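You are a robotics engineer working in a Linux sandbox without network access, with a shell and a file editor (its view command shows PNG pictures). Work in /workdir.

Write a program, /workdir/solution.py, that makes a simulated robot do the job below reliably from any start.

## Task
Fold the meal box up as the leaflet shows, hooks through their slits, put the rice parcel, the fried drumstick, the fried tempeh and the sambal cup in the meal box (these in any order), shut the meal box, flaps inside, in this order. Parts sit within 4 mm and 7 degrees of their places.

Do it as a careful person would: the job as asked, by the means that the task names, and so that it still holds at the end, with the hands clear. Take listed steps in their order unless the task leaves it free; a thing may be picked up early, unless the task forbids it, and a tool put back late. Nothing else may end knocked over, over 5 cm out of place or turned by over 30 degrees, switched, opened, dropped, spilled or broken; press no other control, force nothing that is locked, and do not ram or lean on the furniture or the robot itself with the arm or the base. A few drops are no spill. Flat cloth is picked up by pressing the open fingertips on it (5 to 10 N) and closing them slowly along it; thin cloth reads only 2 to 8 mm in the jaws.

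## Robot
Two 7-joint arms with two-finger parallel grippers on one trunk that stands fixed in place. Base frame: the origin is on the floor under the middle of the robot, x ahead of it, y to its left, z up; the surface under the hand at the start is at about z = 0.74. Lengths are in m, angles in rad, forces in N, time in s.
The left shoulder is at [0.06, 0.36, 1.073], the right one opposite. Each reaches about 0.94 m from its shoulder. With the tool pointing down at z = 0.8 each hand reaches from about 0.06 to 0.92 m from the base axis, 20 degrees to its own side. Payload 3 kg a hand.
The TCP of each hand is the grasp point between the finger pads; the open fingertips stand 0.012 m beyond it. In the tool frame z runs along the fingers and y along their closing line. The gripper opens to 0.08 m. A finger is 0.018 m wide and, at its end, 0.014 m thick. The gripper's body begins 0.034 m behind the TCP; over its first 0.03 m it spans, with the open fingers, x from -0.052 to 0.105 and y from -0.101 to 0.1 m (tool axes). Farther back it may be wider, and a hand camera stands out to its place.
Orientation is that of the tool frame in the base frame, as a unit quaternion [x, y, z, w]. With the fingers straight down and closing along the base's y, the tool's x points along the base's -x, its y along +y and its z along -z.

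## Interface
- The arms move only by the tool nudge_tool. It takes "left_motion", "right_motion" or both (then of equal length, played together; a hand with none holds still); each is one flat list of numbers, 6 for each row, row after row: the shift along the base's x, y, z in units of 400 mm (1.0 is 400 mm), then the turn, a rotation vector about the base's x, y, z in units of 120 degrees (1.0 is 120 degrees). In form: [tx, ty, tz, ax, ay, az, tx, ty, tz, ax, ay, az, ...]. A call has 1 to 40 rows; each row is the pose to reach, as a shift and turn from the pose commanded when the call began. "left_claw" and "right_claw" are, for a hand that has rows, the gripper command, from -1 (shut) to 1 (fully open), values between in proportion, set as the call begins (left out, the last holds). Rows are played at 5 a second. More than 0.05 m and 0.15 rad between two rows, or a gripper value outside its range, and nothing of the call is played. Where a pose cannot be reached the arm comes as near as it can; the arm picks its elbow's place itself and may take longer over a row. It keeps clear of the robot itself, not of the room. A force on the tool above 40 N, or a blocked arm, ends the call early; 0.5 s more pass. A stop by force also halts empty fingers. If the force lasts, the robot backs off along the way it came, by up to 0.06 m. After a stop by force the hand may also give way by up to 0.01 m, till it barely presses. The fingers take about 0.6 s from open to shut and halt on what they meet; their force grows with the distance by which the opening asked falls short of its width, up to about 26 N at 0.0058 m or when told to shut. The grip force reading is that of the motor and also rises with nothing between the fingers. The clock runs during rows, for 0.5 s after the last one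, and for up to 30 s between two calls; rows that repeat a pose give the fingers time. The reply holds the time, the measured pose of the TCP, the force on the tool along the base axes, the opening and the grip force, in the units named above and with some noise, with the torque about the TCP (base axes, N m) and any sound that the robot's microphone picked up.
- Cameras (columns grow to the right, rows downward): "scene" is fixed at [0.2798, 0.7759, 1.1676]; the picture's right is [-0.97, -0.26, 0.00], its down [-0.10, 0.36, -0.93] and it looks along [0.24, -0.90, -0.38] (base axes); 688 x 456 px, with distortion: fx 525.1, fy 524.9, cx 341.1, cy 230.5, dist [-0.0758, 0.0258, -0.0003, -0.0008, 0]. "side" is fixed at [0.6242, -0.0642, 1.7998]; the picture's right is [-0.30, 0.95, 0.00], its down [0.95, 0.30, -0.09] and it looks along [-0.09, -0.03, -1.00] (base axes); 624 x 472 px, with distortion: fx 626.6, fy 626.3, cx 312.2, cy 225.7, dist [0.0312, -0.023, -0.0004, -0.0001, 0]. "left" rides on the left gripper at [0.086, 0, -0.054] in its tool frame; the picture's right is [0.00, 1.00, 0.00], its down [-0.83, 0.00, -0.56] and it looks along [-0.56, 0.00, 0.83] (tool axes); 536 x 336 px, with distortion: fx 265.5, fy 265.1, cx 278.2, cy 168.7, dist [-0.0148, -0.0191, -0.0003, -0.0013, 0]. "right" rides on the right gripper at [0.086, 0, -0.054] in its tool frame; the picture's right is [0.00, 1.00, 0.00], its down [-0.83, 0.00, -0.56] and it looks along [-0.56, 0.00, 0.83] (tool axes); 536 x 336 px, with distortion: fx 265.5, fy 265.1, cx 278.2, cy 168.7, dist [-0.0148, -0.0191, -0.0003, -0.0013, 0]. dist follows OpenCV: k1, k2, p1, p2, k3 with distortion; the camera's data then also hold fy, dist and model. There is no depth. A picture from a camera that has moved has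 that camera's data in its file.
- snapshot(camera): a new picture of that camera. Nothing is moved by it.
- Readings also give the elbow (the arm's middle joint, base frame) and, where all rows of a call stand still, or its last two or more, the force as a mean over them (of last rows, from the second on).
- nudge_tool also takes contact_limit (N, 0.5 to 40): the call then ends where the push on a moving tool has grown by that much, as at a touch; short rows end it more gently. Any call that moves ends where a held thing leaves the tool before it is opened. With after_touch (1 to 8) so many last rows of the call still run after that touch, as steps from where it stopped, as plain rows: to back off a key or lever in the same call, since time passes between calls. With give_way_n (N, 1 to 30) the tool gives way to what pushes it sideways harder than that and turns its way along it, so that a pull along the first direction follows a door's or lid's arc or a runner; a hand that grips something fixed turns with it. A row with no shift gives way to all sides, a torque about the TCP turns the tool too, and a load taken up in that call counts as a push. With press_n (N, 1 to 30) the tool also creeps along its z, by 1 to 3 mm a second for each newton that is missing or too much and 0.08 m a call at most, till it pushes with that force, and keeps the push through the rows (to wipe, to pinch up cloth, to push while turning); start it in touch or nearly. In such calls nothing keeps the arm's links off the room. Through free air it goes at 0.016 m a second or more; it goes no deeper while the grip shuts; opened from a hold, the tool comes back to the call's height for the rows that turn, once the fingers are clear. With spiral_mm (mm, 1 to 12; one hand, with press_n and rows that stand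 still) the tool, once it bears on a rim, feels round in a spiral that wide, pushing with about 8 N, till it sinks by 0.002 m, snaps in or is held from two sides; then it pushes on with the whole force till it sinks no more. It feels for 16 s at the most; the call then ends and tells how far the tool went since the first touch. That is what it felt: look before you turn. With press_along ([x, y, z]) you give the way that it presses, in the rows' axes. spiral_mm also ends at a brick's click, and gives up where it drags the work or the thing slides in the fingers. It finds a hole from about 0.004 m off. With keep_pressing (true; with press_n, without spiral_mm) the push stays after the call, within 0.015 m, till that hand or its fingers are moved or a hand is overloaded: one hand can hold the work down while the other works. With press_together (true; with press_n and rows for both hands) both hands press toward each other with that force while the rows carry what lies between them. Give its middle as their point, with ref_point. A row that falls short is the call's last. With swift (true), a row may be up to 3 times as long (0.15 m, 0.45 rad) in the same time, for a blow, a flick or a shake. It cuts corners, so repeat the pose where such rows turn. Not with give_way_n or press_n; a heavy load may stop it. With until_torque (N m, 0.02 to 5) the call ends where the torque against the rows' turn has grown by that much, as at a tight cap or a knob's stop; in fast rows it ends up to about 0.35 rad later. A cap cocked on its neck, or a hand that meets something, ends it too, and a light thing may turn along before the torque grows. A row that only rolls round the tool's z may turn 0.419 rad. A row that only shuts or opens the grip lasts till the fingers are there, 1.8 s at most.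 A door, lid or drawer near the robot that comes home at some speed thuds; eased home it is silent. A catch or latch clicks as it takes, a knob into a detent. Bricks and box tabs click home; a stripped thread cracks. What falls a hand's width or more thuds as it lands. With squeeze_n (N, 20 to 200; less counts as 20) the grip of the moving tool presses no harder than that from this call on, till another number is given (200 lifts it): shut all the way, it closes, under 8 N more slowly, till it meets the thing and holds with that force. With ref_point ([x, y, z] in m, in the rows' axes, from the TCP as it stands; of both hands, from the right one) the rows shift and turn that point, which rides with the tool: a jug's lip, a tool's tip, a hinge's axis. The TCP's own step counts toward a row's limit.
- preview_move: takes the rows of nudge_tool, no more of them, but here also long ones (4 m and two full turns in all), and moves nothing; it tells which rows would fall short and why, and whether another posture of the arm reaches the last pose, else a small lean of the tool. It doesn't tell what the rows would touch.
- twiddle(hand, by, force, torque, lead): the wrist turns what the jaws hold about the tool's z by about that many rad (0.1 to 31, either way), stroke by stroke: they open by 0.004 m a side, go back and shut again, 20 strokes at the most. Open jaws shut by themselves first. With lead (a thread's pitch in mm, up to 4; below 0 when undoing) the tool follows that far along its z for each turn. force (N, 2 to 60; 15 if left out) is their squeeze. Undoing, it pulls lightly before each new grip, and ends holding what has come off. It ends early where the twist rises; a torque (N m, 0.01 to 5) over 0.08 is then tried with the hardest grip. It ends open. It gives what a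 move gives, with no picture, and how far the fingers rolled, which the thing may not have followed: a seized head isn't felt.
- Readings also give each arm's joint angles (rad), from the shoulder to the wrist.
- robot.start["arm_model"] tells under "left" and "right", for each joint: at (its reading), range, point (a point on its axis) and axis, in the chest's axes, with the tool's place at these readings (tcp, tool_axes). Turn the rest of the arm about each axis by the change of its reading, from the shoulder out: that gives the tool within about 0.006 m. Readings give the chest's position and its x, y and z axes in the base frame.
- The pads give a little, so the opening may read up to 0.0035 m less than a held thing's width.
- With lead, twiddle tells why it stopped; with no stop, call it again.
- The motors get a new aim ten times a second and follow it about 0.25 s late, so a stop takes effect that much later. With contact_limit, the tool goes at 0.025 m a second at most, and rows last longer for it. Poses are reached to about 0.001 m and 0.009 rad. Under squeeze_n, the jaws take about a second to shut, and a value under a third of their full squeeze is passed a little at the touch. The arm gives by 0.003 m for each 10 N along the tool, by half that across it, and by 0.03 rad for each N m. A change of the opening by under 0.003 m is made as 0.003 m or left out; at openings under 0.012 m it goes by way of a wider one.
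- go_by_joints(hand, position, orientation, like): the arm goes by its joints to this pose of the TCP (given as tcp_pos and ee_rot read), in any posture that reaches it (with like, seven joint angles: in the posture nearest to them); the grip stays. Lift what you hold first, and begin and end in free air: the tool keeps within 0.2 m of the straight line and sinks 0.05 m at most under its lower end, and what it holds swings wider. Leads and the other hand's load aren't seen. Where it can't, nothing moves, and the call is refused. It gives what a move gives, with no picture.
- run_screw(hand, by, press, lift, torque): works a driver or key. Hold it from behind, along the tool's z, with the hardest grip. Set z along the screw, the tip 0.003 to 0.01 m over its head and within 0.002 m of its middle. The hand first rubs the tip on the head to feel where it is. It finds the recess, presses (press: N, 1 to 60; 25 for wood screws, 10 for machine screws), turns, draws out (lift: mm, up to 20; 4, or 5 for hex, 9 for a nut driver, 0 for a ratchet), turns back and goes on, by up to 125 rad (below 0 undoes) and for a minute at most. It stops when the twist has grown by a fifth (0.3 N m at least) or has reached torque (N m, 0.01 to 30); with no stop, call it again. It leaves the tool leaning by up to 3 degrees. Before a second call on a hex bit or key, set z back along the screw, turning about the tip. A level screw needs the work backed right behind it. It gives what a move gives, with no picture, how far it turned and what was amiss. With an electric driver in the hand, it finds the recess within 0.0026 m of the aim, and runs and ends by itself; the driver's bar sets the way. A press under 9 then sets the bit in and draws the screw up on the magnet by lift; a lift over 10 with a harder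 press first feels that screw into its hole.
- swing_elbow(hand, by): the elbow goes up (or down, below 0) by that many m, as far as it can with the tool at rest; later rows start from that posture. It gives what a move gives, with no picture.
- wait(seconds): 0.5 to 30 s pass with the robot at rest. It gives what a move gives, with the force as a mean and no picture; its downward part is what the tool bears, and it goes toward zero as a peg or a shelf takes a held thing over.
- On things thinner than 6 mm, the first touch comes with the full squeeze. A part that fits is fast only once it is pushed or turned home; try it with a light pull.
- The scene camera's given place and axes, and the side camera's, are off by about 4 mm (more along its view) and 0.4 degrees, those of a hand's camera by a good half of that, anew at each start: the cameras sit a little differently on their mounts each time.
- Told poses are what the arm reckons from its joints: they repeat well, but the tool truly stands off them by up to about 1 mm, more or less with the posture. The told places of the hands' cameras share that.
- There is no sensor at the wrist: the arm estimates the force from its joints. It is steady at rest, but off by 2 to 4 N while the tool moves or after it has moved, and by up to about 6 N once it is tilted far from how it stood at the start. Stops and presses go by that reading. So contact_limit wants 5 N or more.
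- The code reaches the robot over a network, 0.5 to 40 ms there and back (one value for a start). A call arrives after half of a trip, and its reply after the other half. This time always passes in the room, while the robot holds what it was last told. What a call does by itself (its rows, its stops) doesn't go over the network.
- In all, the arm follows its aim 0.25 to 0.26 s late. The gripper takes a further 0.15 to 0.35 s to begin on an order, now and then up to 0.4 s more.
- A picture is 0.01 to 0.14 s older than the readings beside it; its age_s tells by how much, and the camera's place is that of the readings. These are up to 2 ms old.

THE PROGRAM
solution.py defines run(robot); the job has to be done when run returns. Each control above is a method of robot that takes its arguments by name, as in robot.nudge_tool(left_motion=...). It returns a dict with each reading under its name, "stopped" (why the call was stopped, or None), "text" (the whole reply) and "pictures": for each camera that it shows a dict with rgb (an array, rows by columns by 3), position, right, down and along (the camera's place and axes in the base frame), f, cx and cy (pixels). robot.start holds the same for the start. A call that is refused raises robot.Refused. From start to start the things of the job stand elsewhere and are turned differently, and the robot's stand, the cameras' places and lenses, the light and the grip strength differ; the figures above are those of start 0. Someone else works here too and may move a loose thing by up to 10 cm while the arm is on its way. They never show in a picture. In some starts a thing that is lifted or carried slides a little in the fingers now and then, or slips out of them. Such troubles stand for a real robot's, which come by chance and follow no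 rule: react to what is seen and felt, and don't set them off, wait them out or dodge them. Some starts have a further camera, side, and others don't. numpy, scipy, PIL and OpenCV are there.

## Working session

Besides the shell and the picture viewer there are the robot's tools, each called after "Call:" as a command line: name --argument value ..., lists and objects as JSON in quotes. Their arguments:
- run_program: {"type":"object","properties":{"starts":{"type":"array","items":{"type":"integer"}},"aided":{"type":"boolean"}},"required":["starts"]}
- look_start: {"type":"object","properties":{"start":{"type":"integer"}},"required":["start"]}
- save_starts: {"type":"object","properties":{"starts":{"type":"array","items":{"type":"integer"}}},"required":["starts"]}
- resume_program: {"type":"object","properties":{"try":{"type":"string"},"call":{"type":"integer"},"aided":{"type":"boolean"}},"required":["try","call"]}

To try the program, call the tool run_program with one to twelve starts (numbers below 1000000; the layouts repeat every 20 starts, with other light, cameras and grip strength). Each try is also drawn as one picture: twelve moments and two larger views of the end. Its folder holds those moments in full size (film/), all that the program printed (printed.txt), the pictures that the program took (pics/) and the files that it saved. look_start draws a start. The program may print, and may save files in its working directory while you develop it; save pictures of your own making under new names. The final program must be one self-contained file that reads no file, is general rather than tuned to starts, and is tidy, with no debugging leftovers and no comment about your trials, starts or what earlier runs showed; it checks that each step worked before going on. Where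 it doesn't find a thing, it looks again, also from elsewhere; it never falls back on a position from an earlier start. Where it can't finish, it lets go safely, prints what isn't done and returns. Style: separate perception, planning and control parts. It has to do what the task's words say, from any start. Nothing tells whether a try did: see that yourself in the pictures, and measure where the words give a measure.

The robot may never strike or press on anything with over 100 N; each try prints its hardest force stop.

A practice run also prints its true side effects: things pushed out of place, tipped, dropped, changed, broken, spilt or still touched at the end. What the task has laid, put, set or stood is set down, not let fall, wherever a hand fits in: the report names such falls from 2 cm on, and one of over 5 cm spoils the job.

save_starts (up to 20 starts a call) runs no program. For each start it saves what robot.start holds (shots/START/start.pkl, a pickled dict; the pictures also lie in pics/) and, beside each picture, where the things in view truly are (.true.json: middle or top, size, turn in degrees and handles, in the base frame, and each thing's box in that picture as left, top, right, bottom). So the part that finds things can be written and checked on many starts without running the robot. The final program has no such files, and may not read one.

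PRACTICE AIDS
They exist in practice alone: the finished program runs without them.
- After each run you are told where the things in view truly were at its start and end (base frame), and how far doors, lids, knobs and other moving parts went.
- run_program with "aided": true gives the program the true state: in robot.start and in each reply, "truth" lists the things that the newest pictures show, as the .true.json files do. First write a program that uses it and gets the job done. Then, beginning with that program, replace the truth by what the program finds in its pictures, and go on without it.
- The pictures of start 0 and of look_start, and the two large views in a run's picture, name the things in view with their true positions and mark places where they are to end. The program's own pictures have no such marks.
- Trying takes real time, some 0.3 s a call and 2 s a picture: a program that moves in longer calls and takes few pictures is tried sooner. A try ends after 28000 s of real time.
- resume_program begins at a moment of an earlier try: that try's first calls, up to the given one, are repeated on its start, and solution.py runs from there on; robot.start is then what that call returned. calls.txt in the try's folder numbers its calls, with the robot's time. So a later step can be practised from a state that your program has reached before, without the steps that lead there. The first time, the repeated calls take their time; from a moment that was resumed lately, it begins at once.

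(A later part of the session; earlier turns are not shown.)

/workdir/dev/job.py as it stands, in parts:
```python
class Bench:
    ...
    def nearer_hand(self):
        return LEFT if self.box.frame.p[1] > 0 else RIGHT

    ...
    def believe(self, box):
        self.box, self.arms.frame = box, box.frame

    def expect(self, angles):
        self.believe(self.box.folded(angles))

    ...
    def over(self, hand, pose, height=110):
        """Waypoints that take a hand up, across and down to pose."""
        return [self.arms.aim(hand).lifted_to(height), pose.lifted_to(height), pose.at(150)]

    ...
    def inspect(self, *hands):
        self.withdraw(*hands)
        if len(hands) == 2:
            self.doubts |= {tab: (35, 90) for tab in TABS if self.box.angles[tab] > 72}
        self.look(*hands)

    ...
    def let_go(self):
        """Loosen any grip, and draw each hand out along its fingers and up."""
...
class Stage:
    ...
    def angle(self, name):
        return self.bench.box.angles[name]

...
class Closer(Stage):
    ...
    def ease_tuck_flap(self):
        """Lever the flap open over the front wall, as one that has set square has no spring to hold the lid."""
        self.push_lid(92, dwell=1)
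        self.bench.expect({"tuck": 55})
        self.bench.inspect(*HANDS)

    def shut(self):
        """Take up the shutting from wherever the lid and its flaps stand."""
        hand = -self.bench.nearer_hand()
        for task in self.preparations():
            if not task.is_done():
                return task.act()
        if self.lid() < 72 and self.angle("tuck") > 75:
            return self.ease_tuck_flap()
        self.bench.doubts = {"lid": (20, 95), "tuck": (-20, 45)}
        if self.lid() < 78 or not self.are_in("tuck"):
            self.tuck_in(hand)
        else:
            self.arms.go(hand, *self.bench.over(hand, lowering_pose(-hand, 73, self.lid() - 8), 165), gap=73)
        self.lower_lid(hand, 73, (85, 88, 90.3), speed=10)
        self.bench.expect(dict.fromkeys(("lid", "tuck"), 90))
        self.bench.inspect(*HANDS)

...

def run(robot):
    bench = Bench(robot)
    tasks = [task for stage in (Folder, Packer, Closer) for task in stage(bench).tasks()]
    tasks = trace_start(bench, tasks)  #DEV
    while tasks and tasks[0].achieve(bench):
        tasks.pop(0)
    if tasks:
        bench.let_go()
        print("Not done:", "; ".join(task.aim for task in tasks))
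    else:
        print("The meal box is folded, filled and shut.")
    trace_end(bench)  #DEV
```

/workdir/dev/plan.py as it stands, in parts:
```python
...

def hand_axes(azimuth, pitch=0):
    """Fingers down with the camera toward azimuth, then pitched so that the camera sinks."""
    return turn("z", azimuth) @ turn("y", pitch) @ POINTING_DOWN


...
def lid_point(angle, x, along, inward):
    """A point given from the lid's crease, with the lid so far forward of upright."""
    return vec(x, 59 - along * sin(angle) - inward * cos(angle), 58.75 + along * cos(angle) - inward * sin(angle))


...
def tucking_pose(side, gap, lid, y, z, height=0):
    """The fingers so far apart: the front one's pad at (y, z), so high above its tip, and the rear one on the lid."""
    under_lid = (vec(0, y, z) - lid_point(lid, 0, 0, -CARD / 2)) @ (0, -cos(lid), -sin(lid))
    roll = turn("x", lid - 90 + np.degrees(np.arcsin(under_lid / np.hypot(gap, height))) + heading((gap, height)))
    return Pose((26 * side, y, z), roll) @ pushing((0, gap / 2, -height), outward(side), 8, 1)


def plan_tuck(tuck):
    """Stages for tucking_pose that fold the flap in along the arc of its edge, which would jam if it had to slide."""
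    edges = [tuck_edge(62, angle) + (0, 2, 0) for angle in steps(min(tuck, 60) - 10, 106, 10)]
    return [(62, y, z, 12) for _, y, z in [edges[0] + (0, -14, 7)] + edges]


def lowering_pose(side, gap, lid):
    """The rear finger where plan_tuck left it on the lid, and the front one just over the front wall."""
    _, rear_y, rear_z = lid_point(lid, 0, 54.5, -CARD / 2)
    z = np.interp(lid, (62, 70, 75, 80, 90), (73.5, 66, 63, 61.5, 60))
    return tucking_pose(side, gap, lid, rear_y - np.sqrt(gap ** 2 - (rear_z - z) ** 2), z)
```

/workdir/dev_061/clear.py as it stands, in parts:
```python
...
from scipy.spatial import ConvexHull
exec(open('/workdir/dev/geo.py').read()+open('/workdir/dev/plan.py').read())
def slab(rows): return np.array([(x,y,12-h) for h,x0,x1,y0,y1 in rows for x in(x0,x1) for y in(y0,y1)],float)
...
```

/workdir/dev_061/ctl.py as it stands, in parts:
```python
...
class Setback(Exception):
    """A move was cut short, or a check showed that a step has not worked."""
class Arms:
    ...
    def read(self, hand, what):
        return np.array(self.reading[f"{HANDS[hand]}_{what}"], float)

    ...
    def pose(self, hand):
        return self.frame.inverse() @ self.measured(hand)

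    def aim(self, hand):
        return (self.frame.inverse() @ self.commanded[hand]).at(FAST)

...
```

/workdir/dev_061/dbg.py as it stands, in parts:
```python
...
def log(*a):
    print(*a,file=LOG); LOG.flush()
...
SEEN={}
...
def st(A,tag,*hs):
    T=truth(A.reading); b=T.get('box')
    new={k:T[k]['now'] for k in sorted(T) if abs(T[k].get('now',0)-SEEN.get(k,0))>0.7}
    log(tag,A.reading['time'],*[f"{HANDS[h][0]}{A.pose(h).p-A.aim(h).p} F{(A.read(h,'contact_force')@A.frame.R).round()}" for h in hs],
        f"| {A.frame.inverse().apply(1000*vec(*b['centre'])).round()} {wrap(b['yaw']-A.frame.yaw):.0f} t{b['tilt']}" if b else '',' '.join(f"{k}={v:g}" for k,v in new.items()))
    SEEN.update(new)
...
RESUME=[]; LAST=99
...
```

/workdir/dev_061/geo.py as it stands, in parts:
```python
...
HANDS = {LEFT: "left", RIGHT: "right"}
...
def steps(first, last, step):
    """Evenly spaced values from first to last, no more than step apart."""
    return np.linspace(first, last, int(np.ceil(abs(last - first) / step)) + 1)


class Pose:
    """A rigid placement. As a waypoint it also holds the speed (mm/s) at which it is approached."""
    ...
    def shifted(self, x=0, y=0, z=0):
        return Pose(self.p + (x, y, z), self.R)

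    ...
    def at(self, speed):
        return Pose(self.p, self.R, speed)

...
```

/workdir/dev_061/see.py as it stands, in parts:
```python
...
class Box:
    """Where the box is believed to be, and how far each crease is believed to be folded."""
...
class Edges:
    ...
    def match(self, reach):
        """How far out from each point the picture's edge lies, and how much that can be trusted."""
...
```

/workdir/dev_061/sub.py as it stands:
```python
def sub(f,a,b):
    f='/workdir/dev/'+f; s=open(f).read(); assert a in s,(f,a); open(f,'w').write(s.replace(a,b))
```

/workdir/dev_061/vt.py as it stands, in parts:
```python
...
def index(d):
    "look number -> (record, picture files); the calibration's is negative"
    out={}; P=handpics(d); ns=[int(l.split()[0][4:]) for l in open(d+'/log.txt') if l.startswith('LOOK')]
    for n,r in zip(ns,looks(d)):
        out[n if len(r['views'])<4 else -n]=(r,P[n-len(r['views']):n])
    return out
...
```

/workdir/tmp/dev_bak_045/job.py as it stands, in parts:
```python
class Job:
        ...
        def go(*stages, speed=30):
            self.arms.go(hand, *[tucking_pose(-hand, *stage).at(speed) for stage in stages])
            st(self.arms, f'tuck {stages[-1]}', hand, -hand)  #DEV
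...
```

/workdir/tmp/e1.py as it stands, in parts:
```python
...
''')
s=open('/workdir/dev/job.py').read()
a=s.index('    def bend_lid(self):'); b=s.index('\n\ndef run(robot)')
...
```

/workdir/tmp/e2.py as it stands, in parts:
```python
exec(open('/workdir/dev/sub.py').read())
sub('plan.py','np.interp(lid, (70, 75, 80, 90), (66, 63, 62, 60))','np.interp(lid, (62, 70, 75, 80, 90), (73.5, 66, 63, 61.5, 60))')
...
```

```bash
cd /workdir
cat > tmp/e3.py <<'E'
exec(open('/workdir/dev/sub.py').read())
s=open('/workdir/dev/plan.py').read()
s=s[:s.index('\n\ndef lowering_pose')]
open('/workdir/dev/plan.py','w').write(s)
sub('plan.py','return [(62, y, z, 12) for','return [(62, y, z, 10) for')
sub('plan.py','''

def hand_axes(''','''
# Stages for tucking_pose that take the folded flap in over the front wall, for each opening of the fingers.
# These have to open step by step, or the lid would wedge between them as it comes level.
LOWERING = {56: ((70, -49.5, 66.5), (75, -52.5, 63)), 60: ((75.5, -52.5, 63), (80, -54.2, 61.5)),
            64: ((80.5, -56, 61.5), (84, -59, 61)), 73: ((84, -68, 61),)}


def hand_axes(''')
s=open('/workdir/dev/job.py').read()
a=s.index('            self.arms.go(hand, *self.bench.over(hand, lowering_pose'); b=s.index('\n\ndef run(robot)')
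s=s[:a]+'''            self.steer(hand, 73, self.bench.over(hand, tucking_pose(-hand, 73, self.lid() - 8, -68, 64), 165))
        self.steer(hand, 73, [tucking_pose(-hand, 73, lid, -68, 60).at(10) for lid in (85, 88, 90.5)])
        self.bench.expect(dict.fromkeys(("lid", "tuck"), 90))
        self.bench.inspect(*HANDS)

    def steer(self, hand, gap, way):
        self.arms.go(hand, *way, gap=gap)
        st(self.arms, f'tuck {self.arms.gap(hand):.1f}', hand)  #DEV
        if np.linalg.norm(self.arms.pose(hand).p - self.arms.aim(hand).p) > 7:
            raise Setback("a flap has jammed")

    def tuck_in(self, hand):
        """The front finger steers the flap in as the rear one lowers the lid; the other hand backs the box."""
        behind = backing_pose(hand, 14)
        round_box = [behind.shifted(190 * hand, 0, 130), behind.shifted(150 * hand, 0, 40)]
        arc = [tucking_pose(-hand, 56, *stage).at(30) for stage in plan_tuck(self.angle("tuck"))]
        way = [arc[0].shifted(*lid_point(lid, 0, 98, 0) - lid_point(62, 0, 98, 0)).at(70)
               for lid in steps(min(self.lid(), 62) - 10, 62, 7)]
        self.steer(hand, 56, self.bench.over(hand, way[0], 225) + way)
        self.arms.go(-hand, *round_box, behind, backing_pose(hand, 0.5).at(30), gap=80)
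        st(self.arms, 'backed', -hand)  #DEV
        self.steer(hand, 56, arc)
        for gap, stages in LOWERING.items():
            self.steer(hand, gap, [tucking_pose(-hand, gap, *stage).at(25) for stage in stages])
        self.arms.go(-hand, behind.at(60), *reversed(round_box))
'''+s[b:]
open('/workdir/dev/job.py','w').write(s)
E
python3 tmp/e3.py; cat > dev/x14.py <<'E'
ts0=trace_start
bp0=backing_pose
DB=[0]
def backing_pose(side,clear): return bp0(side,clear+DB[0])
def trace_start(B,tasks):
    RESUME[0]['n']=len(tasks)-1
    t=ts0(B,tasks); C=t[-1].act.__self__; A=B.arms; L0=dict(LOWERING)
    del LOWERING[73], LOWERING[64]
    steer0=C.steer
    def steer(hand,gap,way):
        steer0(hand,gap,way)
        if gap==60:
            A.go(hand,tucking_pose(-hand,60,74,-52.5,65).at(25),tucking_pose(-hand,60,62,-48,82).at(30),tucking_pose(-hand,60,56,-75,110).at(50),gap=60)
    C.steer=steer
    for dy,db in CASES:
        log('CASE',dy,db); DB[0]=db; B.believe(Box(B.box.frame@Pose((0,dy,0)),B.box.angles)); SEEN.pop('TF',0)
        try: C.tuck_in(-B.nearer_hand())
        except Setback as e: log('SETBACK',e); B.let_go()
        B.doubts={"lid": (20, 95), "tuck": (20, 95)}; B.inspect(*HANDS)
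        if C.lid()>70 or B.box.frame.p[0]<395: break
        if C.angle('tuck')>75: C.ease_tuck_flap()
    return []
E
python3 dev/mk.py x14.py 061_start183@24 'CASES=[(0,-1.5),(-2,6),(0,-2.5),(0,0),(-3,6),(0,-1.5),(-2,6),(0,-3.5),(0,1),(-4,7)]'
```

```text
resume /workdir/runs/061_start183 487 791.8 s wait
```

Call:
resume_program --try "061_start183" --call 489 --aided true

```text
start 183: the program ran to its end; ended at 1070 s after 144 calls; force stops 0; side effects: none; picture: runs/067_start183/film.png
truly, at the start (base frame, m): meal box middle [0.523, 0.017, 0.741], turned 129.0 degrees; rice parcel middle [0.605, -0.369, 0.76], turned 109.0 degrees; meal box inside top [0.523, 0.017, 0.741], turned 129.0 degrees; fried drumstick middle [0.521, 0.34, 0.759], turned 165.0 degrees; fried tempeh middle [0.538, 0.431, 0.753], turned 151.0 degrees; sambal cup middle [0.692, -0.333, 0.757], turned 113.0 degrees; meal box front right corner tab middle [0.521, 0.156, 0.741], turned to 0.0 degrees (shut 90.0, open 0.0); yellow tray middle [0.517, 0.369, 0.746], turned 157.0 degrees; meal box front wall middle [0.59, 0.072, 0.741], turned to -0.0 degrees (shut 90.0, open 0.0); pink tray middle [0.642, -0.354, 0.746], turned 113.0 degrees; meal box right wall middle [0.449, 0.109, 0.741], turned to 0.0 degrees (shut 90.0, open 0.0); meal box back left hook middle [0.548, -0.136, 0.741], turned to 0.0 degrees (shut 90.0, open 0.0); meal box left wall middle [0.596, -0.074, 0.741], turned to 0.0 degrees (shut 90.0, open 0.0); meal box back left corner tab middle [0.525, -0.121, 0.741], turned to 0.0 degrees (shut 90.0, open 0.0); meal box front left hook middle [0.667, -0.04, 0.741], turned to 0.0 degrees (shut 90.0, open 0.0); meal box front left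 corner tab middle [0.657, -0.014, 0.741], turned to 0.0 degrees (shut 90.0, open 0.0)
truly, at the end (base frame, m): meal box middle [0.442, -0.005, 0.741], turned -91.0 degrees; rice parcel middle [0.455, -0.056, 0.757], turned 92.0 degrees; fried drumstick middle [0.451, 0.048, 0.756], turned 77.0 degrees; fried tempeh middle [0.471, -0.008, 0.75], turned 178.0 degrees; sambal cup middle [0.417, -0.015, 0.754], turned 96.0 degrees; meal box left lid wing middle [0.455, 0.08, 0.83], turned to 92.5 degrees (shut 90.0, open 0.0); meal box right lid wing middle [0.451, -0.091, 0.83], turned to 92.7 degrees (shut 90.0, open 0.0); meal box tuck flap middle [0.406, -0.004, 0.872], turned to 65.9 degrees (shut 90.0, open 0.0); meal box lid middle [0.46, -0.005, 0.838], turned to 47.8 degrees (shut 90.0, open 0.0); meal box left wall middle [0.444, 0.083, 0.77], turned to 89.9 degrees (shut 90.0, open 0.0); meal box right wall middle [0.44, -0.093, 0.77], turned to 90.2 degrees (shut 90.0, open 0.0); meal box front left corner tab middle [0.404, 0.087, 0.768], turned to 88.5 degrees (shut 90.0, open 0.0); meal box front right corner tab middle [0.4, -0.095, 0.768], turned to 88.5 degrees (shut 90.0, open 0.0); meal box back right corner tab middle [0.48, -0.096, 0.768], turned to 89.4 degrees (shut 90.0, open 0.0); meal box back left corner tab middle [0.484, 0.084, 0.768], turned to 89.5 degrees (shut 90.0, open 0.0); meal box back right hook middle [0.459, -0.091, 0.759], turned to 91.7 degrees (shut 90.0, open 0.0)
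truly, parts that move: meal box front right corner tab turns from 90 (shut) to 0 (open) degrees: 0 at the start, 0 to 89.9 on the way, 88.5 at the end; meal box front wall turns from 90 (shut) to 0 (open) degrees: -0 at the start, -0 to 89.8 on the way, 88.7 at the end; meal box right wall turns from 90 (shut) to 0 (open) degrees: 0 at the start, 0 to 90.4 on the way, 90.2 at the end; meal box back left hook turns from 90 (shut) to 0 (open) degrees: 0 at the start, 0 to 92.1 on the way, 91.7 at the end; meal box left wall turns from 90 (shut) to 0 (open) degrees: 0 at the start, 0 to 90 on the way, 89.9 at the end; meal box back left corner tab turns from 90 (shut) to 0 (open) degrees: 0 at the start, 0 to 90.3 on the way, 89.5 at the end; meal box front left hook turns from 90 (shut) to 0 (open) degrees: 0 at the start, 0 to 0 on the way, 0 at the end; meal box front left corner tab turns from 90 (shut) to 0 (open) degrees: 0 at the start, 0 to 90 on the way, 88.5 at the end
The meal box is folded, filled and shut.
```

```bash
cd /workdir && cat > dev/T <<'E'
#!/usr/bin/env python3
import sys,re
S={}
for l in open(f'/workdir/runs/{sys.argv[1]}/log.txt'):
    if not l.startswith('LOOK'): S.update(re.findall(r'(\w+)=([-\d.]+)',l))
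    m=re.match(r'(tuck|lid bent|dwelt) .*?[lr]\[(.*?)\] F\[(.*?)\] \| \[(.*?)\]',l)
    if m: print(f"[z{float(m[2].split()[2]):.0f} y{float(m[4].split()[1]):.0f} {float(S['LID']):.0f}/{float(S['TF']):.0f}]",end='')
    elif l.startswith(('CASE','SETB','END')): print('\n'+l[:40].strip(),end=' ')
    elif l.startswith('LOOK') and 'TF=' in l: print('',*re.findall(r'(?:LID|TF)=(\S+)',l),end=' ')
print()
E
chmod +x dev/T; dev/T 067_start183
```

```text
CASE 0 -1.5 [z1 y1 61/34][z1 y-2 60/114][z1 y-5 72/115][z2 y-3 77/111]
SETBACK an arm fell short of its pose  41/42 65/62 
CASE -2 6 [z-1 y1 64/62][z0 y5 65/102][z-0 y2 76/98][z3 y4 78/91] 44/44 66/62 
CASE 0 -2.5 [z0 y-1 63/62][z1 y-5 60/114][z1 y-8 71/118][z1 y-5 78/110]
SETBACK an arm fell short of its pose  45/46 68/65 
CASE 0 0 [z0 y-1 62/65][z0 y-1 62/112][z1 y-4 73/112][z1 y-1 79/102] 46/46 68/65 
CASE -3 6 [z0 y2 63/65][z1 y5 65/103][z1 y3 76/98][z3 y5 78/90] 46/46 68/65 
CASE 0 -1.5 [z0 y-1 63/65][z0 y-3 61/113][z1 y-5 72/115][z1 y-3 78/108]
SETBACK an arm fell short of its pose  46/47 68/65 
CASE -2 6 [z0 y2 63/65][z1 y6 65/104][z0 y3 76/97][z1 y5 80/91] 47/48 68/65 
CASE 0 -3.5 [z0 y-1 63/65][z1 y-5 59/115][z0 y-7 73/116][z1 y-5 77/111]
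SETBACK an arm fell short of its pose  47/48 69/66 
CASE 0 1 [z-0 y-1 63/66][z0 y0 63/110][z1 y-3 74/110][z1 y-1 80/100] 47/48 69/66 
CASE -4 7 [z0 y3 64/66][z1 y6 65/100][z0 y4 76/95][z3 y5 78/89] 47/48 68/66 
END 1069.9 LID=47.8 TF=65.9 RW=90.2 RWG= 
```

```bash
cd /workdir && wc dev/*.py
```

```text
    38    123   2145 dev/clear.py
   126    639   6011 dev/ctl.py
    87    449   6483 dev/dbg.py
    30    126   2235 dev/fake.py
   166    830   6194 dev/geo.py
   768   3678  36831 dev/job.py
    28    105   1890 dev/kin.py
    81    411   6750 dev/ksim.py
    24    145   1622 dev/mk.py
   330   2343  16000 dev/plan.py
   432   2620  22411 dev/see.py
     2      9    114 dev/sub.py
    23     88   1509 dev/util.py
    37    176   2492 dev/vt.py
    40    127   2062 dev/x1.py
    15     57   1063 dev/x10.py
     6     25    297 dev/x11.py
     8     14    258 dev/x12.py
    11     31    557 dev/x13.py
    22     58    953 dev/x14.py
    11     39    678 dev/x2.py
    33    107   2413 dev/x3.py
     7     24    298 dev/x4.py
     8     33    514 dev/x5.py
    20     63   1039 dev/x6.py
    13     49    843 dev/x7.py
    31    113   1670 dev/x8.py
    13     47    629 dev/x9.py
  2410  12529 125961 total
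```

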